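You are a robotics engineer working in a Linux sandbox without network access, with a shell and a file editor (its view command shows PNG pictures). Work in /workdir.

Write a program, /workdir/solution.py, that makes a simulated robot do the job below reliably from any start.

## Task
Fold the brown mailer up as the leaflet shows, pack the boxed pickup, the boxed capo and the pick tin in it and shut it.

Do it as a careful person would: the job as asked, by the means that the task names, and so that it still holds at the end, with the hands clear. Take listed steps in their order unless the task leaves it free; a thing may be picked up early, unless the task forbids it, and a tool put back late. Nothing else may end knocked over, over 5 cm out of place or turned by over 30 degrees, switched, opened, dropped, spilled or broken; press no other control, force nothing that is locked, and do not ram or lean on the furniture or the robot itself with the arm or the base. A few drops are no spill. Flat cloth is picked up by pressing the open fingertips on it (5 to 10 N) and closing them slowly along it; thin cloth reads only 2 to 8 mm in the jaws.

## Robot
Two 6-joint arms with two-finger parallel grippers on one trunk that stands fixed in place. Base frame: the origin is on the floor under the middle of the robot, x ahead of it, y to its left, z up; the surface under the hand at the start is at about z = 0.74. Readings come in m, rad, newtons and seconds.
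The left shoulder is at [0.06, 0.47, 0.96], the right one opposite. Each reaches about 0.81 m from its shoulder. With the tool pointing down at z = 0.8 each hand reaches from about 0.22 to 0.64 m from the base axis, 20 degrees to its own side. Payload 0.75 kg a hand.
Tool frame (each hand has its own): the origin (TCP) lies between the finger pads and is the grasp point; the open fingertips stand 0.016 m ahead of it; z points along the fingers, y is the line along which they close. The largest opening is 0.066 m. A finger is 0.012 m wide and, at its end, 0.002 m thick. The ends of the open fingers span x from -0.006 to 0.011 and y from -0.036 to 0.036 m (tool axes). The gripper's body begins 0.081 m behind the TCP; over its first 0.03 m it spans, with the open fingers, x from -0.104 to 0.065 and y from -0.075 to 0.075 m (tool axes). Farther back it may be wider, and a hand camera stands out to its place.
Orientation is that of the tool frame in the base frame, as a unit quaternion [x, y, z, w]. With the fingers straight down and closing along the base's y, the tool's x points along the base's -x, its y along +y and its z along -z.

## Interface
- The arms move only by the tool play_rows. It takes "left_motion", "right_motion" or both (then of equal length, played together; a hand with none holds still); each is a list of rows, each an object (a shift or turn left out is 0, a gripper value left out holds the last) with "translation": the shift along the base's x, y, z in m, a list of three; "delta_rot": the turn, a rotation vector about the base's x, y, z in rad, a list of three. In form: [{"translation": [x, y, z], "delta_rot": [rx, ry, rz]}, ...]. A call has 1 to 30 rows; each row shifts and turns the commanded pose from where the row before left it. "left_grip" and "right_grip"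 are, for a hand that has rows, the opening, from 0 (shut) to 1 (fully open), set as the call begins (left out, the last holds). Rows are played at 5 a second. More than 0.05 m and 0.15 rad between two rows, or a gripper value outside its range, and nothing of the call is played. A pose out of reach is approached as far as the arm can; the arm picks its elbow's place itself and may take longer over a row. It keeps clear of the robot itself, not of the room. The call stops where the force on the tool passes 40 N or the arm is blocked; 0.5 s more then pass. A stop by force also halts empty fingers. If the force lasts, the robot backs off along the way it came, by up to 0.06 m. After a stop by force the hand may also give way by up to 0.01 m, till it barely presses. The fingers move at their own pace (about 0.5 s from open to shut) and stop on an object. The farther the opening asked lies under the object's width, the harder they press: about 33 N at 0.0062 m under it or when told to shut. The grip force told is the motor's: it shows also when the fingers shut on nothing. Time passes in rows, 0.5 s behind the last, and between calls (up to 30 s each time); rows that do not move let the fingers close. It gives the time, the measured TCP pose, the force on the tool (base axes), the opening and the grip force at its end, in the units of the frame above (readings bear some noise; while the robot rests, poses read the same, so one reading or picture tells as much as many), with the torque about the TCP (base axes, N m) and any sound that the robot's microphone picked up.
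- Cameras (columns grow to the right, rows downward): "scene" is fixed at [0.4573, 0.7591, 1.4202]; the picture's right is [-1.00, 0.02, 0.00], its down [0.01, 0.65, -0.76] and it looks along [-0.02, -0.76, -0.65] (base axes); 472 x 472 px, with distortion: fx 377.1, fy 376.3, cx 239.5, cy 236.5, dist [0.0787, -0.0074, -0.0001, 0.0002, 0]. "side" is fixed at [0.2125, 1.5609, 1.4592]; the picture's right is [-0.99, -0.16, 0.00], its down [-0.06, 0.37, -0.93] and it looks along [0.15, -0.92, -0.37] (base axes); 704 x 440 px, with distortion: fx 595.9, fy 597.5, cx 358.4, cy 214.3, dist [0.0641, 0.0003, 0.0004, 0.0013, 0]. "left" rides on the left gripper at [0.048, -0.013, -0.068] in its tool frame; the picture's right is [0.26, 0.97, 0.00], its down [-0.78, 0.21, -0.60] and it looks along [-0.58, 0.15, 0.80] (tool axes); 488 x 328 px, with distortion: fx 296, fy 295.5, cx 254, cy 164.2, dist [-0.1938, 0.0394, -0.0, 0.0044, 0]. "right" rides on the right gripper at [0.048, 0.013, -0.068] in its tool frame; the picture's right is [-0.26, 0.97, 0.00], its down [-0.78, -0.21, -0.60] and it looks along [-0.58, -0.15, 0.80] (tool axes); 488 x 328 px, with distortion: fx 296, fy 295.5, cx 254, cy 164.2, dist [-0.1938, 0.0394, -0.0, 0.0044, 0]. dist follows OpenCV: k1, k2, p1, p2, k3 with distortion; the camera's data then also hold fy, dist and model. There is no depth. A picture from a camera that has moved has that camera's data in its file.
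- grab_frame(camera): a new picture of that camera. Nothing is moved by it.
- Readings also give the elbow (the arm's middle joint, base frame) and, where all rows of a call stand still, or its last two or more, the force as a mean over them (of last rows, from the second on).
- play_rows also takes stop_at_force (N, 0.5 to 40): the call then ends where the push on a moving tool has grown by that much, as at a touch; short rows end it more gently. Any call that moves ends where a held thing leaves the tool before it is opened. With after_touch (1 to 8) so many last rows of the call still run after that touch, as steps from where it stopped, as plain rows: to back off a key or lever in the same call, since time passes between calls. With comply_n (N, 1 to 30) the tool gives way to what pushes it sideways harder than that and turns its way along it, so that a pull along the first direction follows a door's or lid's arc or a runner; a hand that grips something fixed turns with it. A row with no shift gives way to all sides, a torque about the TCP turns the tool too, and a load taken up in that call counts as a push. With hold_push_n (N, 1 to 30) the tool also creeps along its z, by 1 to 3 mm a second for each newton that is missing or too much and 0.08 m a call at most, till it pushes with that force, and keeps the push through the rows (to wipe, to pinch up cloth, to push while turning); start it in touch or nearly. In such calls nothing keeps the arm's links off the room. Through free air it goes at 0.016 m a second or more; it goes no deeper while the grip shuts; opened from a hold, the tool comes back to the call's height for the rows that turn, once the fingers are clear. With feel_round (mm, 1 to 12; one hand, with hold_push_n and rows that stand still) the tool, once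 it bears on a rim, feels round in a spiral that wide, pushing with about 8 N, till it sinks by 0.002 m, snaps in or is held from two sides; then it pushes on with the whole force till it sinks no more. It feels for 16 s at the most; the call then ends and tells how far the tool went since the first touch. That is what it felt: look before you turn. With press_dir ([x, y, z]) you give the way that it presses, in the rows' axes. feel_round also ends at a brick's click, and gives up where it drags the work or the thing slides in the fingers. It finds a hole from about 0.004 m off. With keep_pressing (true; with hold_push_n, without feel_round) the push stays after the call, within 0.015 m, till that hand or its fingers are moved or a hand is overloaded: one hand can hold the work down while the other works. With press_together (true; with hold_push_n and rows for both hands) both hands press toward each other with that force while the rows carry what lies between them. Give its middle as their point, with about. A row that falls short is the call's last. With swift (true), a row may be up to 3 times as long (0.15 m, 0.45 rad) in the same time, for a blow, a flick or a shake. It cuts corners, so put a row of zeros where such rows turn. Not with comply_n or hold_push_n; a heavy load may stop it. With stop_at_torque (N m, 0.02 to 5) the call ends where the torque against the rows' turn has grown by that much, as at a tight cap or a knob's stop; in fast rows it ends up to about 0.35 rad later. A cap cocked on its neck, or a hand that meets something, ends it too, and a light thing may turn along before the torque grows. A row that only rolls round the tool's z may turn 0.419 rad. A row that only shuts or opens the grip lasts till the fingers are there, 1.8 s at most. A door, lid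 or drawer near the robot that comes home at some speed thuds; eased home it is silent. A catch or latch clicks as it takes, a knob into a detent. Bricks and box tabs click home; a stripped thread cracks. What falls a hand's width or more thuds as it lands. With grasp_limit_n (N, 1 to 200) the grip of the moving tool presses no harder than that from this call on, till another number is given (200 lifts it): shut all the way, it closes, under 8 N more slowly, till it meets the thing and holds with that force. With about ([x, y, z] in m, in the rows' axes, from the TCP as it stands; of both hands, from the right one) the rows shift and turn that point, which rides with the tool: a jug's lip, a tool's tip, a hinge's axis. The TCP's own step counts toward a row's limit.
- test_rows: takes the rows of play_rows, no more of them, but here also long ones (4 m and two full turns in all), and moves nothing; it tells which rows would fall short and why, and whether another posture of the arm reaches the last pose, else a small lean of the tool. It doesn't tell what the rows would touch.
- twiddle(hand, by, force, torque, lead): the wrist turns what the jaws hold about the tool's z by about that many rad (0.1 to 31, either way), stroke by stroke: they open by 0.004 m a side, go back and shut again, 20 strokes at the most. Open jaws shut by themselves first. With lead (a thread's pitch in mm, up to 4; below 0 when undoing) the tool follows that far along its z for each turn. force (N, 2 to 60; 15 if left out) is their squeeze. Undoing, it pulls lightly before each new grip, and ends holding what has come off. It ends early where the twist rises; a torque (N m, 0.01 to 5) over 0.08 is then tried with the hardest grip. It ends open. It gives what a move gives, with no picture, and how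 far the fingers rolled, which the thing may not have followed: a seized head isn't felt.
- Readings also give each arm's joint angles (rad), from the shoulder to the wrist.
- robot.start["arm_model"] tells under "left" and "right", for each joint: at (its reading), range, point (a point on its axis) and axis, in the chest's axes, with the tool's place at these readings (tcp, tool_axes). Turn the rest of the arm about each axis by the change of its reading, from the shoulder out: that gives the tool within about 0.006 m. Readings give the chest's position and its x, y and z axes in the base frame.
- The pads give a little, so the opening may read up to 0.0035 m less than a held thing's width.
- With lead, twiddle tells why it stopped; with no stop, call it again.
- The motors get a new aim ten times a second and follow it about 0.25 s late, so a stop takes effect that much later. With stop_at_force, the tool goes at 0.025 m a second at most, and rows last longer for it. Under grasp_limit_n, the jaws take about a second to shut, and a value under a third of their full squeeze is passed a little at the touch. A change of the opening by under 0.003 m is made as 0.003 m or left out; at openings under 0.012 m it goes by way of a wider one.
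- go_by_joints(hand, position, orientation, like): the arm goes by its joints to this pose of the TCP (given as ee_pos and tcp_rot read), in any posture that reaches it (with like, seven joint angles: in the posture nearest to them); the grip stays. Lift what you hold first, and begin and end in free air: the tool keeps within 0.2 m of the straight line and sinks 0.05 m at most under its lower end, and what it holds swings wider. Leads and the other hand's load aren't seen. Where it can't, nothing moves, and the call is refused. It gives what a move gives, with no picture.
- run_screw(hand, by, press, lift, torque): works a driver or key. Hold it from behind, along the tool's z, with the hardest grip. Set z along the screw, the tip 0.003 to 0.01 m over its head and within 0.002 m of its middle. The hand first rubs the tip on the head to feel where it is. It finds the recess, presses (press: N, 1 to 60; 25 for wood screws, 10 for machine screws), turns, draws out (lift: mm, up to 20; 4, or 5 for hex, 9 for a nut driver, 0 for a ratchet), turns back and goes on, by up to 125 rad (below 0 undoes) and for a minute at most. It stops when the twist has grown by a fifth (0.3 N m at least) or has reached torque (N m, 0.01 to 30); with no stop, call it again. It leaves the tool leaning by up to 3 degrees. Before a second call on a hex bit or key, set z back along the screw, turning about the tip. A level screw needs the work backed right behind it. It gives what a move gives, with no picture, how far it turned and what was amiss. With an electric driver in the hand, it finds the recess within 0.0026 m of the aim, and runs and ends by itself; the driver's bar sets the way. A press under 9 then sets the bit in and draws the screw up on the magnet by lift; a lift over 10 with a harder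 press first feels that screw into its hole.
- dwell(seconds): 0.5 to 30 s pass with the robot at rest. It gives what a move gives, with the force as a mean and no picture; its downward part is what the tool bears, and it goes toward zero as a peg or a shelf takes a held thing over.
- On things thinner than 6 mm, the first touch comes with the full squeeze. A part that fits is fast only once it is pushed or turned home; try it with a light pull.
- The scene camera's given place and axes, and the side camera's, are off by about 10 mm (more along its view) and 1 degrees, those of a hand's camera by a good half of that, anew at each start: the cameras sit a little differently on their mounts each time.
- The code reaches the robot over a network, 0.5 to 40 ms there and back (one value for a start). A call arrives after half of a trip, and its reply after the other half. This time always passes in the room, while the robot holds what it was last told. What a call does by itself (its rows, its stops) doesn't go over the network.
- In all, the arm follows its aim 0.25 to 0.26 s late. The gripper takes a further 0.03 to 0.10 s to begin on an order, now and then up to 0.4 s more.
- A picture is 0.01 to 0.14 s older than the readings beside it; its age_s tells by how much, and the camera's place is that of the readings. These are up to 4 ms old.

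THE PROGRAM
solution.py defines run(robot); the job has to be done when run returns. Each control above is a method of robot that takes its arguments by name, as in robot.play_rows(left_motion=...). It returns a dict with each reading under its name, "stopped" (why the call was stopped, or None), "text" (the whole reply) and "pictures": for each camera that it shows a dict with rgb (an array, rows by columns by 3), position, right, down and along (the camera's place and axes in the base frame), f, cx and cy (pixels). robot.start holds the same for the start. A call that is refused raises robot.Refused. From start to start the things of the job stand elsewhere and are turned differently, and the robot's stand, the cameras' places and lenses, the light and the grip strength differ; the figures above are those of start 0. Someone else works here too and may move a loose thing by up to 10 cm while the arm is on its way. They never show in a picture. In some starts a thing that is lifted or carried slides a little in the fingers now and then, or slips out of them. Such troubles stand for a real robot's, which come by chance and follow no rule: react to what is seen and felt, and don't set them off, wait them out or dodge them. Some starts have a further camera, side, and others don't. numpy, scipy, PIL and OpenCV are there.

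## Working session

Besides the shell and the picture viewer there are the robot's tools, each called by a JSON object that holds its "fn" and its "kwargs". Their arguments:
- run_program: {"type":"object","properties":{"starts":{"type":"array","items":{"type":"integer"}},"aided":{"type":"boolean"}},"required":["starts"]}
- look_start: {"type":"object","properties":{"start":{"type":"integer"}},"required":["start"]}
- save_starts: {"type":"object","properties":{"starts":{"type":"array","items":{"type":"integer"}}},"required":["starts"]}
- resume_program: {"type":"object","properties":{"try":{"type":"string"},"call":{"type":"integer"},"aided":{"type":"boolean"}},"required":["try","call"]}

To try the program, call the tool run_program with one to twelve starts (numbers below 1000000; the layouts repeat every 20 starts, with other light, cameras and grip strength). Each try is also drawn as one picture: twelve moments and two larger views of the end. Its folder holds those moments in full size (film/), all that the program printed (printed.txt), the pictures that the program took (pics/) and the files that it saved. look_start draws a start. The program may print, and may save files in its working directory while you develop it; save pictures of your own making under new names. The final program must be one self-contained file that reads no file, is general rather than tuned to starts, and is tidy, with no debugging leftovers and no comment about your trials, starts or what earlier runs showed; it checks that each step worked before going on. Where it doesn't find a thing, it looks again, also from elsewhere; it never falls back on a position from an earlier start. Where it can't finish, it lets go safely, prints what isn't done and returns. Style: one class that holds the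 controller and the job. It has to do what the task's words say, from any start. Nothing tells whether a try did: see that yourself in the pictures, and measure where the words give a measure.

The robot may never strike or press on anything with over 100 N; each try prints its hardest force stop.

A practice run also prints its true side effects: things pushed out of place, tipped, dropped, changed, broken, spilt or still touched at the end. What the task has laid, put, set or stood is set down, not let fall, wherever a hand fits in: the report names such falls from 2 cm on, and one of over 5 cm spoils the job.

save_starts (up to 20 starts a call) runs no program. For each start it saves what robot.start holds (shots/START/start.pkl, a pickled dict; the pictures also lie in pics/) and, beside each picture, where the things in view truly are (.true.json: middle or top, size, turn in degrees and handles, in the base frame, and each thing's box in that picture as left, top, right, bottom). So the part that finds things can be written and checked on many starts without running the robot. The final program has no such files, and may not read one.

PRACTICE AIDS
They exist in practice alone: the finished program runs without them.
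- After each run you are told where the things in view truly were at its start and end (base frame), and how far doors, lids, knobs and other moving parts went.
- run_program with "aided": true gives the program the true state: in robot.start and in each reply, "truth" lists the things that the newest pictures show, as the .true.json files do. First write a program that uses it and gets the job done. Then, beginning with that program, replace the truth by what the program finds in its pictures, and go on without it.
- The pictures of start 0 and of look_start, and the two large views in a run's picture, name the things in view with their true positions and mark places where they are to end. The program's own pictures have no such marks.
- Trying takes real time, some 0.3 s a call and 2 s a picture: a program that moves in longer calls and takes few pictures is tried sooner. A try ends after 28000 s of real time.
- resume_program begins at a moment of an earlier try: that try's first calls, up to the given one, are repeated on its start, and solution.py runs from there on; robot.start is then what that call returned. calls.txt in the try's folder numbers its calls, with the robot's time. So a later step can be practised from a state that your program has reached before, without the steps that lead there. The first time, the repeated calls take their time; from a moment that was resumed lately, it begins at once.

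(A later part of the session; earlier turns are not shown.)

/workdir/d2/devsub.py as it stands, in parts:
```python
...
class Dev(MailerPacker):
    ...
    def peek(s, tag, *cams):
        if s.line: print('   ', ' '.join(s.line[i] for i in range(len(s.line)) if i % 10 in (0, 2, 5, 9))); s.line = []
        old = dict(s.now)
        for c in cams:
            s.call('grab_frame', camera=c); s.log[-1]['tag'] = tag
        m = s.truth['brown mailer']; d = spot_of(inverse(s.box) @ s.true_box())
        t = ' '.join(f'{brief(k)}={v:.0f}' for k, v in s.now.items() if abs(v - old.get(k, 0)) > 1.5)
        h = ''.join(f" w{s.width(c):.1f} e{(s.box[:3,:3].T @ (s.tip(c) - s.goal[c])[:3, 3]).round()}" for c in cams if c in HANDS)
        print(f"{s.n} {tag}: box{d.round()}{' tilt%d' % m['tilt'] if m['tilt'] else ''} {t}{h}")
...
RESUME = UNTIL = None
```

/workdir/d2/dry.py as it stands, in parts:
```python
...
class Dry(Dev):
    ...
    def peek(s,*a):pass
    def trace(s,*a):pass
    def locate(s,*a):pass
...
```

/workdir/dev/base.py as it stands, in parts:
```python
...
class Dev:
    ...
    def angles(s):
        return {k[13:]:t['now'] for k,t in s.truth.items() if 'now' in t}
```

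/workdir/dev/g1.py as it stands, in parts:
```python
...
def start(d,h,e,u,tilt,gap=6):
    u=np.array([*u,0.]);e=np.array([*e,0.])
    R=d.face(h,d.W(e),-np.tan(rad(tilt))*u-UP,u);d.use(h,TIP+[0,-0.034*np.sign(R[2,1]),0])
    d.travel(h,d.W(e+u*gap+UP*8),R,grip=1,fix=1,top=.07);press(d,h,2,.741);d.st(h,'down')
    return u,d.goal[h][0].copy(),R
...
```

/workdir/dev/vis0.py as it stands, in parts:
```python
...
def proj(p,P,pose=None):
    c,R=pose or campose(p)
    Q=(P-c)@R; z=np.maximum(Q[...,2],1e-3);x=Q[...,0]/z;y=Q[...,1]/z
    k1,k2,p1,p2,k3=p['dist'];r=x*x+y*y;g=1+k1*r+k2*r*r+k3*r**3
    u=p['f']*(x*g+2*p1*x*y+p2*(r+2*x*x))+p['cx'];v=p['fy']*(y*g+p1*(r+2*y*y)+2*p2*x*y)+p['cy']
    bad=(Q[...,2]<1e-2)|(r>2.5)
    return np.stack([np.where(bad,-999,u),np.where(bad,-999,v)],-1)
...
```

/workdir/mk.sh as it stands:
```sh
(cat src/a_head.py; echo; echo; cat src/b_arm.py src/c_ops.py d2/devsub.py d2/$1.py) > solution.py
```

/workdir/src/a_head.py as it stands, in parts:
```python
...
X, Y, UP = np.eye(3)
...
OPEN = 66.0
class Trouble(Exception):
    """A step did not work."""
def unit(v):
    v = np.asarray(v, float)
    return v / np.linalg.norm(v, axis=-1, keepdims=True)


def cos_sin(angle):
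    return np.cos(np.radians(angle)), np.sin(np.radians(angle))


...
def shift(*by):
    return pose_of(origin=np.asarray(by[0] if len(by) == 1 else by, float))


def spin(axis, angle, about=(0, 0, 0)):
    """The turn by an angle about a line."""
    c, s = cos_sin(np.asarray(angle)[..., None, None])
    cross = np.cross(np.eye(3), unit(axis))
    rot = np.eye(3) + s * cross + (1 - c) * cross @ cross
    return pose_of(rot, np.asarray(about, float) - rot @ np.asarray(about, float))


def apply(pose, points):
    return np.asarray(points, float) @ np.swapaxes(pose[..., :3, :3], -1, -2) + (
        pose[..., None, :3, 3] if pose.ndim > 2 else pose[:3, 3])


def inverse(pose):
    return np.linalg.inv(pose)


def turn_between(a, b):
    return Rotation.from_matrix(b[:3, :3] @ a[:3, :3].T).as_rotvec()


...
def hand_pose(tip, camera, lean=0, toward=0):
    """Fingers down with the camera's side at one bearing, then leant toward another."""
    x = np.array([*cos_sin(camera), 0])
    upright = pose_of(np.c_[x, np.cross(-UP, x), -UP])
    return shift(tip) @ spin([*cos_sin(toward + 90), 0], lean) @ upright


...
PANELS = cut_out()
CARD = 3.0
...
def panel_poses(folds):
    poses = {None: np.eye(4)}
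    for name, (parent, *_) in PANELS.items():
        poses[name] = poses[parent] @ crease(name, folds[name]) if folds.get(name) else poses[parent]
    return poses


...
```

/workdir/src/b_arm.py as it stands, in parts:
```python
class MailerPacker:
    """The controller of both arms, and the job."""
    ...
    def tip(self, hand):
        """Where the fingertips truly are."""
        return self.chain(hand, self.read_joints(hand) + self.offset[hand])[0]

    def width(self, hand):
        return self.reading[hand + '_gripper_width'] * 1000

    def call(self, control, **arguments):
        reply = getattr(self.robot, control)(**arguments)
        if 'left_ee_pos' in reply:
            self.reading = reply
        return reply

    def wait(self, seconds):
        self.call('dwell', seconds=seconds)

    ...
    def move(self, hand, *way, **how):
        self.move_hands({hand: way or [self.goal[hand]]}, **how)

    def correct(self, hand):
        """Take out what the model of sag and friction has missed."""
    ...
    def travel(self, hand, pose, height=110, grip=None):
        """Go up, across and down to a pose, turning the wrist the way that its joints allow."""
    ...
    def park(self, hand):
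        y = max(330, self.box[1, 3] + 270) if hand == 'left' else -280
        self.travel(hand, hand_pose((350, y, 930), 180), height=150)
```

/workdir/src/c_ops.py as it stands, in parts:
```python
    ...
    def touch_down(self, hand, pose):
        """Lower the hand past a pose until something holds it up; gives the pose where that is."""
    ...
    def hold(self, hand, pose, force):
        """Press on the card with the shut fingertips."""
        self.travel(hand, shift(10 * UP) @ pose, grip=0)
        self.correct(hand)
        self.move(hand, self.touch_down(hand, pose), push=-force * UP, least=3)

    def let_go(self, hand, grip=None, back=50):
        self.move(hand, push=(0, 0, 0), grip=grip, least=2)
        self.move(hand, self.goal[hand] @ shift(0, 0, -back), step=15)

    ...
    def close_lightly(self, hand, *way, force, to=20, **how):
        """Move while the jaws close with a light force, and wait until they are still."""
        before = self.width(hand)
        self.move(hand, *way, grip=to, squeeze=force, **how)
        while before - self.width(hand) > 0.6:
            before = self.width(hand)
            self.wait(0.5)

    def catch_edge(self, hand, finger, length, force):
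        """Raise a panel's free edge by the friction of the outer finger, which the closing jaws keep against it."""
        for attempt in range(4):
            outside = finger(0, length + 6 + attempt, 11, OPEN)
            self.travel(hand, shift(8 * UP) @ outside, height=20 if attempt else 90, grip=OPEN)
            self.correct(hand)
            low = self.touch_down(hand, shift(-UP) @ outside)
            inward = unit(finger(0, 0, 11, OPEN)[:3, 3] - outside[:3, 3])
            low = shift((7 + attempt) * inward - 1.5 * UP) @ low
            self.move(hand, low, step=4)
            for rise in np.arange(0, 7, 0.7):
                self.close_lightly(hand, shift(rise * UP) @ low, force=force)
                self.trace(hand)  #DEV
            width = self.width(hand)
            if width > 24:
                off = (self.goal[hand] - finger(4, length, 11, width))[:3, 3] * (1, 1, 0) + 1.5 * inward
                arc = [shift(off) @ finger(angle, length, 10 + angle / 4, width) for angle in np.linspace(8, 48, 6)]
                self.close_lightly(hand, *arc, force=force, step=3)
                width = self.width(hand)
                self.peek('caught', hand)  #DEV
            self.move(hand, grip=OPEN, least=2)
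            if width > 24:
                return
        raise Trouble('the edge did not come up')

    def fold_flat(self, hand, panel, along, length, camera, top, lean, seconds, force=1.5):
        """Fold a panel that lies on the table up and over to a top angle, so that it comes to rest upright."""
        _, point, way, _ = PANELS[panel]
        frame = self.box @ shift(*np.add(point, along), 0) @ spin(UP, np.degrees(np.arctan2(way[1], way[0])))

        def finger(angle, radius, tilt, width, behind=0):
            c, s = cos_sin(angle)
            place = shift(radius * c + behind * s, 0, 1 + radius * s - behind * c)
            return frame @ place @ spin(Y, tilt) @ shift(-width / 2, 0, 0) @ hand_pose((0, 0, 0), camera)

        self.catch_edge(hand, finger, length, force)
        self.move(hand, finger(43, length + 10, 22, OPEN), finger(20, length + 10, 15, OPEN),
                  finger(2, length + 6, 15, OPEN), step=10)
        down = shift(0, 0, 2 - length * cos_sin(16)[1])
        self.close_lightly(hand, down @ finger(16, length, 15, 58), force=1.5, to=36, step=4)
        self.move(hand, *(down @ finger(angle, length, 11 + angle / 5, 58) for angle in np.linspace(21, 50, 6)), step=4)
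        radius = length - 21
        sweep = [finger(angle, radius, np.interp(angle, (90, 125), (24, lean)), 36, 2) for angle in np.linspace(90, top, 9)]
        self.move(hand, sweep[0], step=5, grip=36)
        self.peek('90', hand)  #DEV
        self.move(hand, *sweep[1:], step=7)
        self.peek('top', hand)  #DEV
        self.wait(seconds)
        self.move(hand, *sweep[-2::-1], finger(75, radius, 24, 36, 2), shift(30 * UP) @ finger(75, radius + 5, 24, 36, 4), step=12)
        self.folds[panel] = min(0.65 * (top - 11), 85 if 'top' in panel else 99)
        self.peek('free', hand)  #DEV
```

{"fn": "resume_program", "kwargs": {"try": "034_start33", "call": 21, "aided": true}}

```text
start 33: the program ran to its end; ended at 113 s after 83 calls; force stops 0; side effects: order box is still touched; picture: runs/036_start33/film.png
truly, at the start (base frame, m): brown mailer middle [0.318, 0.037, 0.741], turned -68.0 degrees; boxed pickup middle [0.357, -0.29, 0.76], turned -87.0 degrees; brown mailer inside top [0.321, 0.038, 0.743], turned -68.0 degrees; boxed capo middle [0.511, -0.283, 0.758], turned -87.0 degrees; pick tin middle [0.434, -0.286, 0.757], turned -87.0 degrees; brown mailer back wall middle [0.407, 0.073, 0.741], turned to -0.0 degrees (shut 90.0, open 0.0); brown mailer front wall middle [0.229, 0.001, 0.741], turned to 0.0 degrees (shut 90.0, open 0.0); brown mailer right outer wall middle [0.369, -0.091, 0.741], turned to 0.0 degrees (shut 90.0, open 0.0); brown mailer right back ear middle [0.453, -0.046, 0.741], turned to 0.0 degrees (shut 90.0, open 0.0); brown mailer left back ear middle [0.358, 0.19, 0.741], turned to 0.0 degrees (shut 90.0, open 0.0); brown mailer left outer wall middle [0.266, 0.165, 0.741], turned to 0.0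 degrees (shut 90.0, open 0.0); brown mailer lid middle [0.495, 0.108, 0.741], turned to -0.0 degrees (shut 90.0, open 0.0); brown mailer right wall top middle [0.383, -0.126, 0.741], turned to 0.0 degrees (shut 90.0, open 0.0); brown mailer right front ear middle [0.277, -0.117, 0.741], turned to -0.0 degrees (shut 90.0, open 0.0); red goods board middle [0.432, -0.287, 0.744], turned -87.0 degrees; brown mailer left front ear middle [0.182, 0.12, 0.741], turned to -0.0 degrees (shut 90.0, open 0.0)
truly, at the end (base frame, m): brown mailer middle [0.293, 0.167, 0.741], turned -88.0 degrees; boxed pickup middle [0.357, -0.29, 0.76], turned -87.0 degrees; brown mailer inside top [0.297, 0.167, 0.743], turned -88.0 degrees; boxed capo middle [0.511, -0.283, 0.758], turned -87.0 degrees; pick tin middle [0.434, -0.286, 0.757], turned -87.0 degrees; brown mailer left inner wall middle [0.286, 0.38, 0.742], turned to -0.3 degrees (shut 90.0, open 0.0); brown mailer left wall top middle [0.287, 0.342, 0.742], turned to -0.5 degrees (shut 90.0, open 0.0); brown mailer right outer wall middle [0.298, 0.029, 0.742], turned to 0.0 degrees (shut 90.0, open 0.0); brown mailer left outer wall middle [0.288, 0.305, 0.742], turned to 0.6 degrees (shut 90.0, open 0.0); brown mailer back wall middle [0.389, 0.17, 0.742], turned to 0.0 degrees (shut 90.0, open 0.0); brown mailer right back ear middle [0.392, 0.043, 0.742], turned to 0.0 degrees (shut 90.0, open 0.0); brown mailer right wall top middle [0.299, -0.009, 0.742], turned to -0.0 degrees (shut 90.0, open 0.0); brown mailer front wall middle [0.197, 0.163, 0.742], turned to 0.0 degrees (shut 90.0, open 0.0); brown mailer right front ear middle [0.203, 0.036, 0.742], turned to 0.0 degrees (shut 90.0, open 0.0); brown mailer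 left back ear middle [0.383, 0.296, 0.751], turned to 19.0 degrees (shut 90.0, open 0.0); brown mailer left front ear middle [0.194, 0.291, 0.742], turned to 0.0 degrees (shut 90.0, open 0.0)
truly, parts that move: brown mailer back wall turns from 90 (shut) to 0 (open) degrees: -0 at the start, -0 to -0 on the way, 0 at the end; brown mailer front wall turns from 90 (shut) to 0 (open) degrees: 0 at the start, 0 to 0 on the way, 0 at the end; brown mailer right outer wall turns from 90 (shut) to 0 (open) degrees: 0 at the start, 0 to 0 on the way, 0 at the end; brown mailer right back ear turns from 90 (shut) to 0 (open) degrees: 0 at the start, 0 to 0 on the way, 0 at the end; brown mailer left back ear turns from 90 (shut) to 0 (open) degrees: 0 at the start, 0 to 47.8 on the way, 19 at the end; brown mailer left outer wall turns from 90 (shut) to 0 (open) degrees: 0 at the start, 0 to 2.1 on the way, 0.6 at the end; brown mailer lid turns from 90 (shut) to 0 (open) degrees: -0 at the start, -0 to -0 on the way, -0 at the end; brown mailer right wall top turns from 90 (shut) to 0 (open) degrees: 0 at the start, 0 to 0 on the way, -0 at the end
27 at: box[ 1. -0.  0.] 

 11 1.5 7 0.25: c r-2.4 t-0.6 w52 a5.1 | 8 r-2.4 t-0.8 w52 a6.7 | 12 r-2.5 t-0.4 w52 a10.1 | 16 r-2.6 t-0.2 w52 a14.4 | 24 r-2.5 t-0.0 w52 a22.0 | 32 r-2.3 t0.0 w52 a28.7 | 40 r-2.2 t0.3 w52 a39.9 | 48 r-2.0 t0.8 w52 a47.8 | 73 at: box[2. 1. 0.] 

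 11 1.5 7 0.25: c r0.9 t2.3 w59 a-0.0 | 8 r0.2 t5.8 w59 a1.6 | 12 r0.2 t8.4 w59 a3.7 | 16 r0.1 t11.0 w59 a5.6 | 24 r-0.7 t12.5 w59 a11.3 | 32 r-34.6 t43.6 w21 a-0.5 | CHECK tests 104 t=113 [293. 170. -88.] LBE=19
```

```bash
cd /workdir
cat > d2/lg.py <<'E'
import sys,pickle,glob,numpy as np
G={};exec(open('/workdir/src/a_head.py').read()+'\n\n'+open('/workdir/src/b_arm.py').read(),G);globals().update(G)
np.set_printoptions(precision=1,suppress=True,linewidth=200)
def load(run):
    L=pickle.load(open(sorted(glob.glob(f'/workdir/runs/{run}*'))[0]+'/log.pkl','rb'))
    class R:start=pickle.load(open('/workdir/shots/13/start.pkl','rb'))
    return L,MailerPacker(R)
if __name__=='__main__':
    L,P=load(sys.argv[1]);h=sys.argv[2];a,b=map(int,sys.argv[3].split(':'))
    for e in L:
        if a<=e['n']<=b and 'left_ee_pos' in e:
            P.reading=e;P.offset=e['offset'];B=inverse(e['box']);t=B@P.tip(h);g=B@e['goal'][h]
            print(e['n'],e['control'][0],t[:3,3],'e',(t-g)[:3,3],np.degrees(turn_between(g,t)),'w%.1f'%P.width(h),e[h+'_gripper_force'],(B[:3,:3]@e[h+'_contact_force']).round())
E
python3 d2/lg.py 036 left 80:100; python3 d2/lg.py 034 left 44:48
```

```text
80 p [-217.1    2.3    5.7] e [-6.   2.3  0.3] [-0.3  0.4  1.4] w59.2 4.2 [-9. -1.  2.]
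81 p [-216.6    2.6    5.9] e [-5.5  2.6 -0.2] [0.  0.2 0.9] w59.0 3.5 [-7.  0. -3.]
82 p [-216.6    2.7    5.9] e [-5.5  2.7 -0.9] [0.  0.2 0.9] w58.8 3.7 [-8.  1. -6.]
83 p [-216.8    2.6    6.6] e [-5.7  2.6 -0.9] [0.  0.3 0.9] w58.8 2.8 [-6.  1. -9.]
84 p [-216.7    2.6    6.7] e [-5.6  2.6 -1.5] [0.  0.3 0.9] w58.8 2.7 [-7.  1. -8.]
85 p [-216.5    2.6    7.6] e [-5.4  2.6 -1.3] [-0.1  0.3  0.8] w58.8 2.8 [-5.  1. -8.]
86 p [-216.6    2.5    8.2] e [-5.5  2.5 -1.4] [-0.1  0.2  0.8] w58.8 3.2 [-5.  2. -9.]
87 p [-216.6    2.6    8.3] e [-5.5  2.6 -2. ] [-0.1  0.2  0.8] w58.8 2.8 [-5.  1. -8.]
88 p [-216.6    2.6    9.3] e [-5.5  2.6 -1.7] [-0.1  0.2  0.8] w58.8 2.6 [-6.  2. -9.]
90 p [-215.8    3.5   15.3] e [-6.6  3.5 -1.9] [0.2 0.3 0.8] w58.8 3.6 [-5.  7. -8.]
92 p [-215.4    2.8   21. ] e [-6.9  2.8 -1.6] [0.4 0.4 0.5] w58.8 3.5 [-5.  9. -6.]
94 p [-214.6    2.8   26.3] e [-7.3  2.8 -1.7] [0.4 0.5 0.6] w58.8 3.6 [-3.  8. -6.]
96 p [-211.5    2.2   35.6] e [-7.4  2.2 -2.8] [0.2 0.6 0.4] w59.0 3.4 [-6.  6. -4.]
98 p [-200.9   -1.1   47.4] e [-1.2 -1.1 -0.8] [-0.4  0.   0.1] w32.8 0.0 [-0.  1. -4.]
99 d [-199.9    0.7   48. ] e [-0.2  0.7 -0.2] [-0.1 -0.3  0.2] w20.8 0.0 [ 2.  2. -4.]
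100 d [-200.4    0.4   48. ] e [-0.7  0.4 -0.3] [-0.2 -0.1  0.2] w20.8 0.0 [ 1.  1. -6.]
44 p [-128.9   94.4    9.8] e [-3.8  2.4 -0.6] [0.1 0.3 0.5] w55.6 1.6 [-1.  3. -9.]
45 p [-128.8   94.4   10. ] e [-3.7  2.4 -1.1] [0.1 0.3 0.5] w55.6 0.8 [-2. -0. -8.]
46 p [-107.6   91.    53.8] e [-1.7 -1.  -1.1] [-0.4  0.2  0.3] w18.4 0.0 [ 3.  6. -7.]
47 d [-107.6   90.6   53.9] e [-1.7 -1.4 -0.9] [-0.5  0.   0.2] w18.4 0.1 [ 2.  5. -7.]
```

```bash
cd /workdir
cat > tmp/t2.py <<'E'
import sys;sys.path.insert(0,'/workdir/d2')
from lg import *
L,P=load('036');now={}
for e in L:
    if 'left_ee_pos' in e:P.reading=e;P.offset=e['offset']
    if e['control']=='grab_frame' and e['n']>73:
        T={t['name'][13:]:t for t in e['truth']};f={'left outer':T['left outer wall']['now'],'left top':T['left wall top']['now'],'left inner':T['left inner wall']['now']}
        t=inverse(e['box']@panel_poses(f)['left inner'])@P.tip('left');print(e['n'],f,apply(t,(0,P.width('left')/2,0)),T.get('',{}).get('centre'))
E
python3 tmp/t2.py
cat > d2/sheet.py <<'E'
import sys,pickle,cv2,numpy as np,glob
run=sorted(glob.glob(f'/workdir/runs/{sys.argv[1]}*'))[0]
L=pickle.load(open(run+'/log.pkl','rb'))
P=[(f"{l['n']} {l.get('tag','')}",)+l['pic']+(l['box'],l['n']) for l in L if 'pic' in l]
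if len(sys.argv)<3:print([(p[0],p[1][:2]) for p in P]);sys.exit()
N=[int(i) for i in sys.argv[2].split(',')] if ':' not in sys.argv[2] else range(*map(int,sys.argv[2].split(':')))
sel=[p for p in P if p[4] in N]
sys.path.insert(0,'/workdir/dev');from vis0 import proj
out=[];W,H=480,340;span=float(sys.argv[3]) if len(sys.argv)>3 else .55
for tag,c,p,box,_ in sel:
    im=p['rgb'][...,::-1]
    if c in('left','right'):im=cv2.resize(cv2.rotate(im,cv2.ROTATE_180),(W,322));im=np.vstack([im,np.zeros((H-322,W,3),np.uint8)])
    else:
        ce=box[:3,3]/1000+box[:3,1]*.03+[0,0,.06]
        u=proj(p,ce);k=W/(span*p['f']/np.linalg.norm(ce-p['position']))
        im=cv2.warpAffine(im,np.array([[k,0,W/2-k*u[0]],[0,k,H/2-k*u[1]]]),(W,H),flags=cv2.INTER_CUBIC)
    im=(255*(im/255.)**.75).astype(np.uint8);cv2.putText(im,f'{tag} {c}',(4,H-6),0,.55,(0,255,255),2);out.append(im)
n=min(3 if len(out)in(5,6,9) else 4,len(out))
while len(out)%n:out.append(out[0]*0)
cv2.imwrite('/workdir/tmp/a.png',np.vstack([np.hstack(out[i:i+n]) for i in range(0,len(out),n)]))
E
python3 d2/sheet.py 036 89,93,97,101
```

```text
89 {'left outer': 1.5, 'left top': -0.0, 'left inner': -0.0} [-245.5    2.2    0.1] [0.434, -0.286, 0.757]
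91 {'left outer': 2.1, 'left top': 1.6, 'left inner': 1.4} [-244.8    3.2    0.5] [0.434, -0.286, 0.757]
93 {'left outer': 2.1, 'left top': 3.7, 'left inner': 3.6} [-244.9    2.6    0.6] [0.434, -0.286, 0.757]
95 {'left outer': 2.1, 'left top': 5.6, 'left inner': 5.5} [-244.9    2.5    1. ] [0.434, -0.286, 0.757]
97 {'left outer': -0.0, 'left top': 11.3, 'left inner': 11.4} [-245.     2.1    1. ] [0.434, -0.286, 0.757]
101 {'left outer': 0.6, 'left top': -0.5, 'left inner': -0.3} [-210.1    0.3   44.2] [0.434, -0.286, 0.757]
```

View /workdir/tmp/a.png

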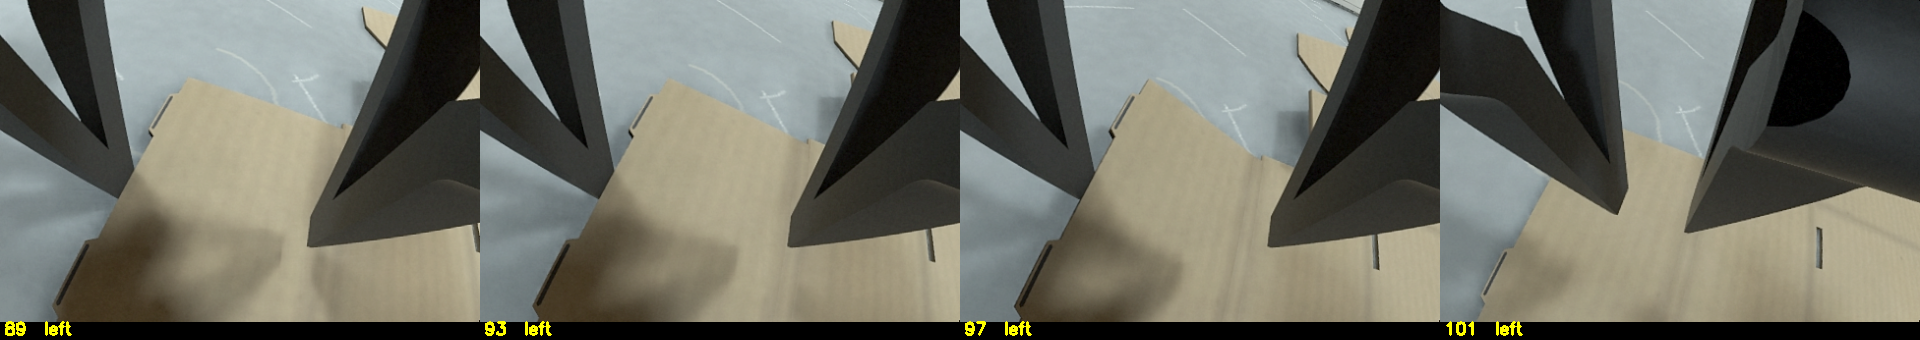

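```bash
cd /workdir
cat > d2/j2.py <<'E'
def drag(d):pass
def probe(d,panel,along,length,camera,tilt,force,pre,grow,angles,hand='left',press=1.5):
    _, point, way, _ = PANELS[panel]
    frame = d.box @ shift(*np.add(point, along), 0) @ spin(UP, np.degrees(np.arctan2(way[1], way[0])))
    def finger(a,r,t,width):
        c,s=cos_sin(a);return frame @ shift(r*c,0,1+r*s) @ spin(Y, t) @ shift(-width / 2, 0, 0) @ hand_pose((0, 0, 0), camera)
    last=panel.replace('top','inner')
    def st(tag):
        d.call('grab_frame',camera=hand);w=d.width(hand);f={k:v for k,v in d.now.items() if k[:4]==panel[:4]}
        p=apply(inverse(d.box@panel_poses(f)[last])@d.tip(hand),(0,w/2*np.sign(camera)*(1 if hand=='left' else 1),0))
        print(f"{tag} r{abs(p[0]):.1f} t{p[2]:.1f} w{w:.0f} N{d.reading[hand+'_gripper_force']} a{d.now[panel]:.0f},{d.now[last]:.0f}",end=' | ')
    print('\n',tilt,force,pre,grow,end=': ')
    o=finger(0,length+6,tilt,OPEN);d.travel(hand,shift(8*UP)@o,height=20 if d.goal[hand][2,3]<800 else 90,grip=OPEN);d.correct(hand)
    low=d.touch_down(hand,shift(-UP)@o);inw=-frame[:3,0]
    low=shift(pre*inw-press*UP)@low;d.move(hand,low,step=4)
    for rise in np.arange(0,7,.7):d.close_lightly(hand,shift(rise*UP)@low,force=force)
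    st('c');w=d.width(hand);off=(d.goal[hand]-finger(4,length,tilt,w))[:3,3]*(1,1,0)+1.5*inw
    for a in angles:
        d.close_lightly(hand,shift(off)@finger(a,length,tilt+grow*(a-4),w),force=force,step=3)
        if a>=20:st(a)
        if d.width(hand)<22:break
    ok=d.width(hand)>22
    d.move(hand,grip=OPEN,least=2);d.move(hand,shift(-4*inw)@d.goal[hand]);return ok
def tests(d):
    d.hold('right',d.box@hand_pose((60,0,CARD),0,30,0),12);d.locate()
    A=list(range(6,34,2))+[37,40,44,48]
    probe(d,'left top',(0,0),72.1,90,11,1.5,7,.25,A) or probe(d,'left top',(0,0),72.1,90,6,1.5,7,0,A)
    d.let_go('right');d.park('right');d.hold('left',d.box@hand_pose((-45,0,CARD),180,20,180),12);d.locate()
    probe(d,'right top',(0,0),72.1,-90,6,1.5,7,0,[8,12,16,24,32,40,48],'right')
STAGES=[drag,tests];RESUME=('034_start33','drag')
E
sh mk.sh j2
```

```text
(no output)
```

{"fn": "resume_program", "kwargs": {"try": "034_start33", "call": 21, "aided": true}}

```text
start 33: the program ran to its end; ended at 129 s after 99 calls; force stops 0; side effects: order box is still touched; picture: runs/037_start33/film.png
truly, at the start (base frame, m): brown mailer middle [0.318, 0.037, 0.741], turned -68.0 degrees; boxed pickup middle [0.357, -0.29, 0.76], turned -87.0 degrees; brown mailer inside top [0.321, 0.038, 0.743], turned -68.0 degrees; boxed capo middle [0.511, -0.283, 0.758], turned -87.0 degrees; pick tin middle [0.434, -0.286, 0.757], turned -87.0 degrees; brown mailer back wall middle [0.407, 0.073, 0.741], turned to -0.0 degrees (shut 90.0, open 0.0); brown mailer front wall middle [0.229, 0.001, 0.741], turned to 0.0 degrees (shut 90.0, open 0.0); brown mailer right outer wall middle [0.369, -0.091, 0.741], turned to 0.0 degrees (shut 90.0, open 0.0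); brown mailer right back ear middle [0.453, -0.046, 0.741], turned to 0.0 degrees (shut 90.0, open 0.0); brown mailer left back ear middle [0.358, 0.19, 0.741], turned to 0.0 degrees (shut 90.0, open 0.0); brown mailer left outer wall middle [0.266, 0.165, 0.741], turned to 0.0 degrees (shut 90.0, open 0.0); brown mailer lid middle [0.495, 0.108, 0.741], turned to -0.0 degrees (shut 90.0, open 0.0); brown mailer right wall top middle [0.383, -0.126, 0.741], turned to 0.0 degrees (shut 90.0, open 0.0); brown mailer right front ear middle [0.277, -0.117, 0.741], turned to -0.0 degrees (shut 90.0, open 0.0); red goods board middle [0.432, -0.287, 0.744], turned -87.0 degrees; brown mailer left front ear middle [0.182, 0.12, 0.741], turned to -0.0 degrees (shut 90.0, open 0.0)
truly, at the end (base frame, m): brown mailer middle [0.296, 0.17, 0.741], turned -87.0 degrees; boxed pickup middle [0.357, -0.29, 0.76], turned -87.0 degrees; brown mailer inside top [0.3, 0.171, 0.743], turned -87.0 degrees; boxed capo middle [0.511, -0.283, 0.758], turned -87.0 degrees; pick tin middle [0.434, -0.286, 0.757], turned -87.0 degrees; brown mailer right inner wall middle [0.307, -0.042, 0.743], turned to -1.4 degrees (shut 90.0, open 0.0); brown mailer right wall top middle [0.305, -0.005, 0.742], turned to 2.7 degrees (shut 90.0, open 0.0); brown mailer left outer wall middle [0.288, 0.308, 0.742], turned to 0.1 degrees (shut 90.0, open 0.0); brown mailer right outer wall middle [0.303, 0.033, 0.741], turned to -0.0 degrees (shut 90.0, open 0.0); brown mailer front wall middle [0.2, 0.165, 0.742], turned to 0.0 degrees (shut 90.0, open 0.0); brown mailer back wall middle [0.392, 0.175, 0.742], turned to 0.0 degrees (shut 90.0, open 0.0); brown mailer left front ear middle [0.194,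 0.293, 0.742], turned to 0.0 degrees (shut 90.0, open 0.0); brown mailer left back ear middle [0.384, 0.303, 0.742], turned to 0.0 degrees (shut 90.0, open 0.0); brown mailer left wall top middle [0.286, 0.346, 0.742], turned to -0.6 degrees (shut 90.0, open 0.0); brown mailer right back ear middle [0.397, 0.048, 0.742], turned to 0.0 degrees (shut 90.0, open 0.0); brown mailer right front ear middle [0.208, 0.038, 0.742], turned to 0.0 degrees (shut 90.0, open 0.0)
truly, parts that move: brown mailer back wall turns from 90 (shut) to 0 (open) degrees: -0 at the start, -0 to -0 on the way, 0 at the end; brown mailer front wall turns from 90 (shut) to 0 (open) degrees: 0 at the start, 0 to 0 on the way, 0 at the end; brown mailer right outer wall turns from 90 (shut) to 0 (open) degrees: 0 at the start, 0 to 5.4 on the way, -0 at the end; brown mailer right back ear turns from 90 (shut) to 0 (open) degrees: 0 at the start, 0 to 0 on the way, 0 at the end; brown mailer left back ear turns from 90 (shut) to 0 (open) degrees: 0 at the start, 0 to 0 on the way, 0 at the end; brown mailer left outer wall turns from 90 (shut) to 0 (open) degrees: 0 at the start, 0 to 7.8 on the way, 0.1 at the end; brown mailer lid turns from 90 (shut) to 0 (open) degrees: -0 at the start, -0 to -0 on the way, -0 at the end; brown mailer right wall top turns from 90 (shut) to 0 (open) degrees: 0 at the start, 0 to 19.8 on the way, 2.7 at the end
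27 at: box[ 1. -0.  0.] 

 11 1.5 7 0.25: c r239.5 t0.0 w42 N4.1 a-4,-4 | 20 r240.0 t2.5 w47 N3.3 a10,10 | 22 r239.9 t2.7 w47 N3.8 a11,11 | 24 r240.0 t2.8 w47 N2.8 a12,12 | 26 r240.1 t3.0 w47 N3.4 a13,13 | 28 r240.3 t3.4 w47 N4.2 a14,14 | 30 r240.4 t3.8 w47 N3.8 a15,15 | 32 r240.4 t3.6 w47 N3.3 a15,17 | 37 r240.7 t3.9 w47 N3.6 a15,22 | 40 r240.9 t4.5 w47 N3.8 a15,25 | 44 r241.3 t4.9 w47 N3.1 a14,31 | 48 r241.7 t5.4 w47 N3.0 a12,37 | 89 at: box[6. 3. 0.] 

 6 1.5 7 0: c r245.8 t1.1 w63 N2.0 a-0,0 | 24 r246.0 t1.4 w63 N2.7 a6,6 | 32 r245.0 t1.9 w63 N2.9 a9,9 | 40 r243.9 t2.9 w63 N3.1 a14,13 | 48 r243.4 t3.4 w63 N2.8 a20,15 | CHECK tests 120 t=129 [295. 166. -88.] RT=3 LI=13
```

```bash
cd /workdir
python3 - <<'E'
p='/workdir/src/c_ops.py';s=open(p).read()
a=s.index("    def catch_edge");b=s.index("    def fold_flat")
s=s[:a]+'''    def catch_edge(self, hand, finger, length, force):
        """Raise a panel's free edge by the friction of the outer finger, which the closing jaws keep against it."""
        for attempt in range(5):
            outside = finger(0, length + 6, 7, OPEN)
            self.travel(hand, shift(8 * UP) @ outside, height=20 if attempt else 90, grip=OPEN)
            self.correct(hand)
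            low = self.touch_down(hand, shift(-UP) @ outside)
            inward = unit(finger(0, 0, 7, OPEN)[:3, 3] - outside[:3, 3])
            low = shift(6 * inward - 1.5 * UP) @ low
            self.move(hand, low, step=4)
            for rise in np.arange(0, 7, 0.8):
                self.close_lightly(hand, shift(rise * UP) @ low, force=force)
                self.trace(hand)  #DEV
            width = self.width(hand)
            off = shift((self.goal[hand] - finger(4, length, 7, width))[:3, 3] * (1, 1, 0) + inward)
            for angle in np.arange(7, 53, 3):
                if self.width(hand) > 24:
                    self.close_lightly(hand, off @ finger(angle, length, 7 + max(0, angle - 25) / 4, width), force=force, step=2)
                    self.line.append(f'{angle}/{self.width(hand):.0f}')  #DEV
            caught = self.width(hand) > 24
            self.peek('caught', hand)  #DEV
            self.move(hand, grip=OPEN, least=2)
            if caught:
                return
        raise Trouble('the edge did not come up')

'''+s[b:]
s=s.replace("finger(43, length + 10, 22, OPEN)","finger(47, length + 10, 15, OPEN)")
open(p,'w').write(s)
p='/workdir/d2/devsub.py';s=open(p).read()
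s=s.replace("if i % 10 in (0, 2, 5, 9))","if i % 4 == 0 or i == len(s.line) - 1)")
open(p,'w').write(s)
E
sed -i 's/^STAGES=.*/STAGES=[drag,lefts,rights,front];RESUME=("034_start33","drag")/' d2/j1.py; sh mk.sh j1; python3 d2/dry.py
```

```text
rights:10 fold_flat r slack 0.00 (31, 'rail', 'rail') 
front:16 carry l   f+:LI=0 f-:LI=0
front:18 fold_flat r  (34, 'cam', 'f+') 
calls 266
```

{"fn": "resume_program", "kwargs": {"try": "034_start33", "call": 21, "aided": true}}

```text
start 33: the program ran to its end; ended at 193 s after 150 calls; force stops 0; side effects: order box back is still touched; picture: runs/038_start33/film.png
truly, at the start (base frame, m): brown mailer middle [0.318, 0.037, 0.741], turned -68.0 degrees; boxed pickup middle [0.357, -0.29, 0.76], turned -87.0 degrees; brown mailer inside top [0.321, 0.038, 0.743], turned -68.0 degrees; boxed capo middle [0.511, -0.283, 0.758], turned -87.0 degrees; pick tin middle [0.434, -0.286, 0.757], turned -87.0 degrees; brown mailer back wall middle [0.407, 0.073, 0.741], turned to -0.0 degrees (shut 90.0, open 0.0); brown mailer front wall middle [0.229, 0.001, 0.741], turned to 0.0 degrees (shut 90.0, open 0.0); brown mailer right outer wall middle [0.369, -0.091, 0.741], turned to 0.0 degrees (shut 90.0, open 0.0); brown mailer right back ear middle [0.453, -0.046, 0.741], turned to 0.0 degrees (shut 90.0, open 0.0); brown mailer left back ear middle [0.358, 0.19, 0.741], turned to 0.0 degrees (shut 90.0, open 0.0); brown mailer left outer wall middle [0.266, 0.165, 0.741], turned to 0.0 degrees (shut 90.0, open 0.0); brown mailer lid middle [0.495, 0.108, 0.741], turned to -0.0 degrees (shut 90.0, open 0.0); brown mailer right wall top middle [0.383, -0.126, 0.741], turned to 0.0 degrees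 (shut 90.0, open 0.0); brown mailer right front ear middle [0.277, -0.117, 0.741], turned to -0.0 degrees (shut 90.0, open 0.0); red goods board middle [0.432, -0.287, 0.744], turned -87.0 degrees; brown mailer left front ear middle [0.182, 0.12, 0.741], turned to -0.0 degrees (shut 90.0, open 0.0)
truly, at the end (base frame, m): brown mailer middle [0.292, 0.17, 0.742], turned -88.0 degrees; boxed pickup middle [0.357, -0.29, 0.76], turned -87.0 degrees; brown mailer inside top [0.296, 0.17, 0.743], turned -88.0 degrees; boxed capo middle [0.511, -0.283, 0.758], turned -87.0 degrees; pick tin middle [0.434, -0.286, 0.757], turned -87.0 degrees; brown mailer left back ear middle [0.383, 0.297, 0.754], turned to 26.6 degrees (shut 90.0, open 0.0); brown mailer right back ear middle [0.391, 0.045, 0.742], turned to 0.0 degrees (shut 90.0, open 0.0); brown mailer back wall middle [0.388, 0.173, 0.741], turned to -0.0 degrees (shut 90.0, open 0.0); brown mailer left lid wing middle [0.479, 0.293, 0.742], turned to 0.0 degrees (shut 90.0, open 0.0); brown mailer left outer wall middle [0.288, 0.308, 0.742], turned to 0.0 degrees (shut 90.0, open 0.0); brown mailer right lid wing middle [0.486, 0.058, 0.742], turned to 0.1 degrees (shut 90.0, open 0.0); brown mailer left wall top middle [0.286, 0.345, 0.742], turned to -0.0 degrees (shut 90.0, open 0.0); brown mailer right outer wall middle [0.296, 0.032, 0.742], turned to 0.0 degrees (shut 90.0, open 0.0); brown mailer lid middle [0.482, 0.176, 0.741], turned to 0.0 degrees (shut 90.0, open 0.0); brown mailer left inner wall middle [0.285, 0.383, 0.742], turned to -0.0 degrees (shut 90.0, open 0.0); brown mailer right wall top middle [0.297, -0.006, 0.742], turned to -0.0 degrees (shut 90.0, open 0.0)
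truly, parts that move: brown mailer back wall turns from 90 (shut) to 0 (open) degrees: -0 at the start, -0 to -0 on the way, -0 at the end; brown mailer front wall turns from 90 (shut) to 0 (open) degrees: 0 at the start, 0 to 0 on the way, 0 at the end; brown mailer right outer wall turns from 90 (shut) to 0 (open) degrees: 0 at the start, 0 to 0 on the way, 0 at the end; brown mailer right back ear turns from 90 (shut) to 0 (open) degrees: 0 at the start, 0 to 0 on the way, 0 at the end; brown mailer left back ear turns from 90 (shut) to 0 (open) degrees: 0 at the start, 0 to 55.5 on the way, 26.6 at the end; brown mailer left outer wall turns from 90 (shut) to 0 (open) degrees: 0 at the start, 0 to 0 on the way, 0 at the end; brown mailer lid turns from 90 (shut) to 0 (open) degrees: -0 at the start, -0 to -0 on the way, 0 at the end; brown mailer right wall top turns from 90 (shut) to 0 (open) degrees: 0 at the start, 0 to 0 on the way, -0 at the end
27 at: box[ 2. -1.  0.] 
    3.5/63 4.4/57 7.0/53 16/53 28/53 34/19
58 caught: box[ 1. -0.  0.]  w18.6 e[-2. -1. -2.]
    3.9/66 5.2/50 7.8/50 16/46 28/39 34/19
91 caught: box[1. 1. 0.]  w19.2 e[-5. -0. -2.]
    3.7/64 6.7/36 9.1/32 10/19
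117 caught: box[1. 1. 0.]  w19.2 e[3. 3. 4.]
    3.7/64 6.9/36 7.5/35 10/24
143 caught: box[1. 1. 0.]  w23.8 e[0. 2. 1.]
    3.9/66 11.2/22 11.6/22
166 caught: box[1. 1. 0.]  w21.8 e[8. 2. 3.]
TROUBLE 167 the edge did not come up ['lefts', 'fold_flat', 'catch_edge']
171 end: box[1. 1. 0.]  w66.0 e[2. 5. 2.] w0.0 e[ 4.  0. -0.]
```

```bash
cd /workdir
cat > d2/ang.py <<'E'
import sys,pickle,glob
L=pickle.load(open(sorted(glob.glob(f'/workdir/runs/{sys.argv[1]}*'))[0]+'/log.pkl','rb'));h=sys.argv[2];a,b=map(int,sys.argv[3].split(':'));names=sys.argv[4:]
last=None
for e in L:
    if a<=e['n']<=b and 'left_ee_pos' in e:
        T={t['name'][13:]:t.get('now') for t in e.get('truth',[]) if t['name'].startswith('brown')}
        s=','.join('?' if T.get(n) is None else f'{T[n]:.0f}' for n in names)+f"/{e[h+'_gripper_width']*1000:.0f}"
        if s!=last:print(f"{e['n']}:{s}",end=' ')
        last=s
print()
E
python3 d2/ang.py 034 left 28:120 'left back ear'; python3 d2/ang.py 038 left 28:170 'left back ear'
python3 - <<'E'
p='/workdir/d2/devsub.py';s=open(p).read()
s=s.replace("old = dict(s.now)\n","old = getattr(s, 'old', {})\n").replace("        h = ''.join(f\" w{s.width","        s.old = dict(s.now)\n        h = ''.join(f\" w{s.width")
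open(p,'w').write(s)
E
```

```text
28:0/0 29:0/66 33:0/63 35:0/60 37:1/56 42:2/56 43:3/56 44:4/56 46:0/18 49:0/66 55:0/64 57:0/62 58:0/59 60:1/57 63:1/56 64:2/54 65:3/54 68:4/54 70:0/20 73:0/66 80:1/56 84:2/56 86:2/53 87:3/53 90:4/53 91:0/18 94:0/66 100:0/63 103:1/57 107:2/57 108:2/54 109:2/53 113:3/53 114:1/21 115:1/20 116:1/18 119:1/66 
28:0/0 29:0/66 33:0/63 35:0/57 37:1/57 40:1/53 42:2/53 44:3/53 45:5/53 46:8/53 47:11/53 48:15/53 49:17/53 50:19/53 51:24/53 52:26/53 53:29/53 54:9/43 55:9/28 56:9/19 59:9/66 67:10/53 70:10/50 71:11/50 74:12/50 75:13/50 76:16/46 78:18/46 79:21/46 80:24/46 81:27/43 83:31/43 84:34/43 85:38/39 87:42/39 88:51/28 89:56/19 92:27/66 97:27/64 99:27/57 100:27/42 101:26/40 103:27/39 104:30/36 108:31/35 109:34/32 113:41/26 114:44/23 115:50/20 116:50/19 118:27/66 124:27/64 126:27/60 127:27/47 128:26/38 129:28/36 134:29/35 138:33/31 139:34/31 140:39/27 141:43/24 144:27/66 152:27/62 153:27/47 154:28/39 155:33/34 156:42/28 157:47/25 158:51/22 159:52/21 161:52/22 163:51/22 167:27/66 
```

```bash
cd /workdir
python3 - <<'E'
p='/workdir/src/c_ops.py';s=open(p).read()
a=s.index("    def catch_edge")
s=s[:a]+'''    def meet_edge(self, hand, finger, length, tilt, force, height):
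        """Set the outer finger on the table beside a free edge and close it against the edge while it leaves the table."""
        outside = finger(0, length + 6, tilt, OPEN)
        self.travel(hand, shift(8 * UP) @ outside, height=height, grip=OPEN)
        self.correct(hand)
        inward = unit(finger(0, 0, tilt, OPEN)[:3, 3] - outside[:3, 3])
        low = shift(5 * inward - 1.5 * UP) @ self.touch_down(hand, shift(-UP) @ outside)
        self.move(hand, low, step=4)
        for rise in np.arange(0, 6, 0.8):
            self.close_lightly(hand, shift(rise * UP) @ low, force=force)
        return shift(inward) @ self.goal[hand]

    def follow_edge(self, hand, finger, length, tilt, force, angles):
        """Lead the edge up along its arc in small steps; tells up to which angle it kept the jaws open."""
        width = self.width(hand)
        off = self.goal[hand] @ inverse(finger(angles[0], length, tilt, width))
        for angle in angles[1:]:
            self.close_lightly(hand, off @ finger(angle, length, tilt, width), force=force, step=2)
            self.line.append(f'{angle:.0f}:{self.now.get(self.watch, 0):.0f}/{self.width(hand):.0f}')  #DEV
            if self.width(hand) < 24:
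                return angle - 3
        return angles[-1]

    def catch_edge(self, hand, finger, length, force, spring):
        """Bend a flat panel up by the friction of a fingertip on its edge, till it keeps a gap; gives its angle at rest."""
        for attempt in range(6):
            self.meet_edge(hand, finger, length, 7, force, 20 if attempt else 90)
            reached = self.follow_edge(hand, finger, length, 7, force, np.arange(3, spring + 22, 2.5))
            self.peek('caught', hand)  #DEV
            self.move(hand, grip=OPEN, least=2)
            self.move(hand, finger(reached, length + 9, 10, OPEN), finger(8, length + 9, 12, OPEN), step=10)
            if reached > spring + 10:
                return 0.5 * (reached - spring)
        raise Trouble('the edge did not come up')

    def fold_flat(self, hand, panel, along, length, camera, top, lean, seconds, force=1.5):
        """Fold a panel that lies on the table up and over to a top angle, so that it comes to rest upright."""
        _, point, way, _ = PANELS[panel]
        frame = self.box @ shift(*np.add(point, along), 0) @ spin(UP, np.degrees(np.arctan2(way[1], way[0])))
        self.watch = panel  #DEV

        def finger(angle, radius, tilt, width, behind=0):
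            c, s = cos_sin(angle)
            place = shift(radius * c + behind * s, 0, 1 + radius * s - behind * c)
            return frame @ place @ spin(Y, tilt) @ shift(-width / 2, 0, 0) @ hand_pose((0, 0, 0), camera)

        rest = self.catch_edge(hand, finger, length, force, 28 if 'top' in panel else 11)
        self.meet_edge(hand, finger, length, 15, force, 15)
        self.follow_edge(hand, finger, length, 15, force, np.arange(rest + 3, 42, 4))
        width, radius = max(self.width(hand), 26), length - 21
        self.move(hand, finger(45, length - 10, 20, width), finger(75, radius, 24, width, 2), grip=width, step=4)
        sweep = [finger(angle, radius, np.interp(angle, (90, 125), (24, lean)), 36, 2) for angle in np.linspace(85, top, 9)]
        self.move(hand, sweep[0], step=5, grip=36)
        self.peek('85', hand)  #DEV
        self.move(hand, *sweep[1:], step=7)
        self.peek('top', hand)  #DEV
        self.wait(seconds)
        self.move(hand, *sweep[-2::-1], finger(75, radius, 24, 36, 2), shift(30 * UP) @ finger(75, radius + 5, 24, 36, 4), step=12)
        self.folds[panel] = min(0.65 * (top - 11), 85 if 'top' in panel else 99)
        self.peek('free', hand)  #DEV
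'''
s=s.replace("        return shift(inward) @ self.goal[hand]\n","")
open(p,'w').write(s)
p='/workdir/d2/devsub.py';s=open(p).read()
s=s.replace("if i % 4 == 0 or i == len(s.line) - 1)","if i % 3 == 0 or i == len(s.line) - 1)")
open(p,'w').write(s)
E
sh mk.sh j1; python3 d2/dry.py
```

```text
rights:10 fold_flat r slack -0.01 (31, 'rail', 'rail') 
front:16 carry l   f+:LI=0 f-:LI=0
calls 340
```

{"fn": "resume_program", "kwargs": {"try": "034_start33", "call": 21, "aided": true}}

```text
start 33: the program ran to its end; ended at 219 s after 169 calls; force stops 0; side effects: order box back is still touched; picture: runs/039_start33/film.png
truly, at the start (base frame, m): brown mailer middle [0.318, 0.037, 0.741], turned -68.0 degrees; boxed pickup middle [0.357, -0.29, 0.76], turned -87.0 degrees; brown mailer inside top [0.321, 0.038, 0.743], turned -68.0 degrees; boxed capo middle [0.511, -0.283, 0.758], turned -87.0 degrees; pick tin middle [0.434, -0.286, 0.757], turned -87.0 degrees; brown mailer back wall middle [0.407, 0.073, 0.741], turned to -0.0 degrees (shut 90.0, open 0.0); brown mailer front wall middle [0.229, 0.001, 0.741], turned to 0.0 degrees (shut 90.0, open 0.0); brown mailer right outer wall middle [0.369, -0.091, 0.741], turned to 0.0 degrees (shut 90.0, open 0.0); brown mailer right back ear middle [0.453, -0.046, 0.741], turned to 0.0 degrees (shut 90.0, open 0.0); brown mailer left back ear middle [0.358, 0.19, 0.741], turned to 0.0 degrees (shut 90.0, open 0.0); brown mailer left outer wall middle [0.266, 0.165, 0.741], turned to 0.0 degrees (shut 90.0, open 0.0); brown mailer lid middle [0.495, 0.108, 0.741], turned to -0.0 degrees (shut 90.0, open 0.0); brown mailer right wall top middle [0.383, -0.126, 0.741], turned to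 0.0 degrees (shut 90.0, open 0.0); brown mailer right front ear middle [0.277, -0.117, 0.741], turned to -0.0 degrees (shut 90.0, open 0.0); red goods board middle [0.432, -0.287, 0.744], turned -87.0 degrees; brown mailer left front ear middle [0.182, 0.12, 0.741], turned to -0.0 degrees (shut 90.0, open 0.0)
truly, at the end (base frame, m): brown mailer middle [0.296, 0.171, 0.742], turned -90.0 degrees; boxed pickup middle [0.357, -0.29, 0.76], turned -87.0 degrees; brown mailer inside top [0.3, 0.171, 0.743], turned -90.0 degrees; boxed capo middle [0.511, -0.283, 0.758], turned -87.0 degrees; pick tin middle [0.434, -0.286, 0.757], turned -87.0 degrees; brown mailer left back ear middle [0.39, 0.299, 0.743], turned to 3.8 degrees (shut 90.0, open 0.0); brown mailer right back ear middle [0.39, 0.044, 0.742], turned to 0.0 degrees (shut 90.0, open 0.0); brown mailer back wall middle [0.392, 0.171, 0.741], turned to -0.0 degrees (shut 90.0, open 0.0); brown mailer left outer wall middle [0.296, 0.309, 0.742], turned to -0.0 degrees (shut 90.0, open 0.0); brown mailer left wall top middle [0.296, 0.347, 0.742], turned to -0.0 degrees (shut 90.0, open 0.0); brown mailer right lid wing middle [0.486, 0.053, 0.742], turned to 0.1 degrees (shut 90.0, open 0.0); brown mailer left lid wing middle [0.487, 0.289, 0.742], turned to 0.0 degrees (shut 90.0, open 0.0); brown mailer right outer wall middle [0.295, 0.033, 0.742], turned to 0.0 degrees (shut 90.0, open 0.0); brown mailer left inner wall middle [0.296, 0.384, 0.742], turned to 0.0 degrees (shut 90.0, open 0.0); brown mailer lid middle [0.486, 0.171, 0.741], turned to 0.0 degrees (shut 90.0, open 0.0); brown mailer right wall top middle [0.295, -0.005, 0.742], turned to -0.0 degrees (shut 90.0, open 0.0)
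truly, parts that move: brown mailer back wall turns from 90 (shut) to 0 (open) degrees: -0 at the start, -0 to -0 on the way, -0 at the end; brown mailer front wall turns from 90 (shut) to 0 (open) degrees: 0 at the start, 0 to 0 on the way, 0 at the end; brown mailer right outer wall turns from 90 (shut) to 0 (open) degrees: 0 at the start, 0 to 0 on the way, 0 at the end; brown mailer right back ear turns from 90 (shut) to 0 (open) degrees: 0 at the start, 0 to 0 on the way, 0 at the end; brown mailer left back ear turns from 90 (shut) to 0 (open) degrees: 0 at the start, 0 to 20 on the way, 3.8 at the end; brown mailer left outer wall turns from 90 (shut) to 0 (open) degrees: 0 at the start, 0 to 0 on the way, -0 at the end; brown mailer lid turns from 90 (shut) to 0 (open) degrees: -0 at the start, -0 to -0 on the way, 0 at the end; brown mailer right wall top turns from 90 (shut) to 0 (open) degrees: 0 at the start, 0 to 0 on the way, -0 at the end
27 at: box[ 1. -0.  0.] 
    6:5/51 13:-0/50 16:-0/20
52 caught: box[ 2. -0.  0.]  w19.6 e[-0.  2.  0.]
    6:5/50 13:0/18
78 caught: box[ 1.  1. -1.]  w18.0 e[2. 1. 1.]
    6:6/47 13:0/18
101 caught: box[ 1.  2. -1.]  w18.4 e[-0.  0. -1.]
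    6:4/46 13:14/46 16:-0/21
127 caught: box[ 1.  2. -1.]  w20.6 e[-0.  1. -0.]
    6:5/46 13:12/46 16:0/21
154 caught: box[ 1.  3. -2.]  w20.8 e[ 0.  2. -0.]
    6:6/46 13:12/45 20:20/45 23:4/20
184 caught: box[ 1.  4. -2.] LBE=4 w19.8 e[2. 2. 1.]
TROUBLE 186 the edge did not come up ['lefts', 'fold_flat', 'catch_edge']
190 end: box[ 1.  4. -2.]  w65.8 e[-0.  1. -1.] w0.0 e[ 4. -0. -1.]
```

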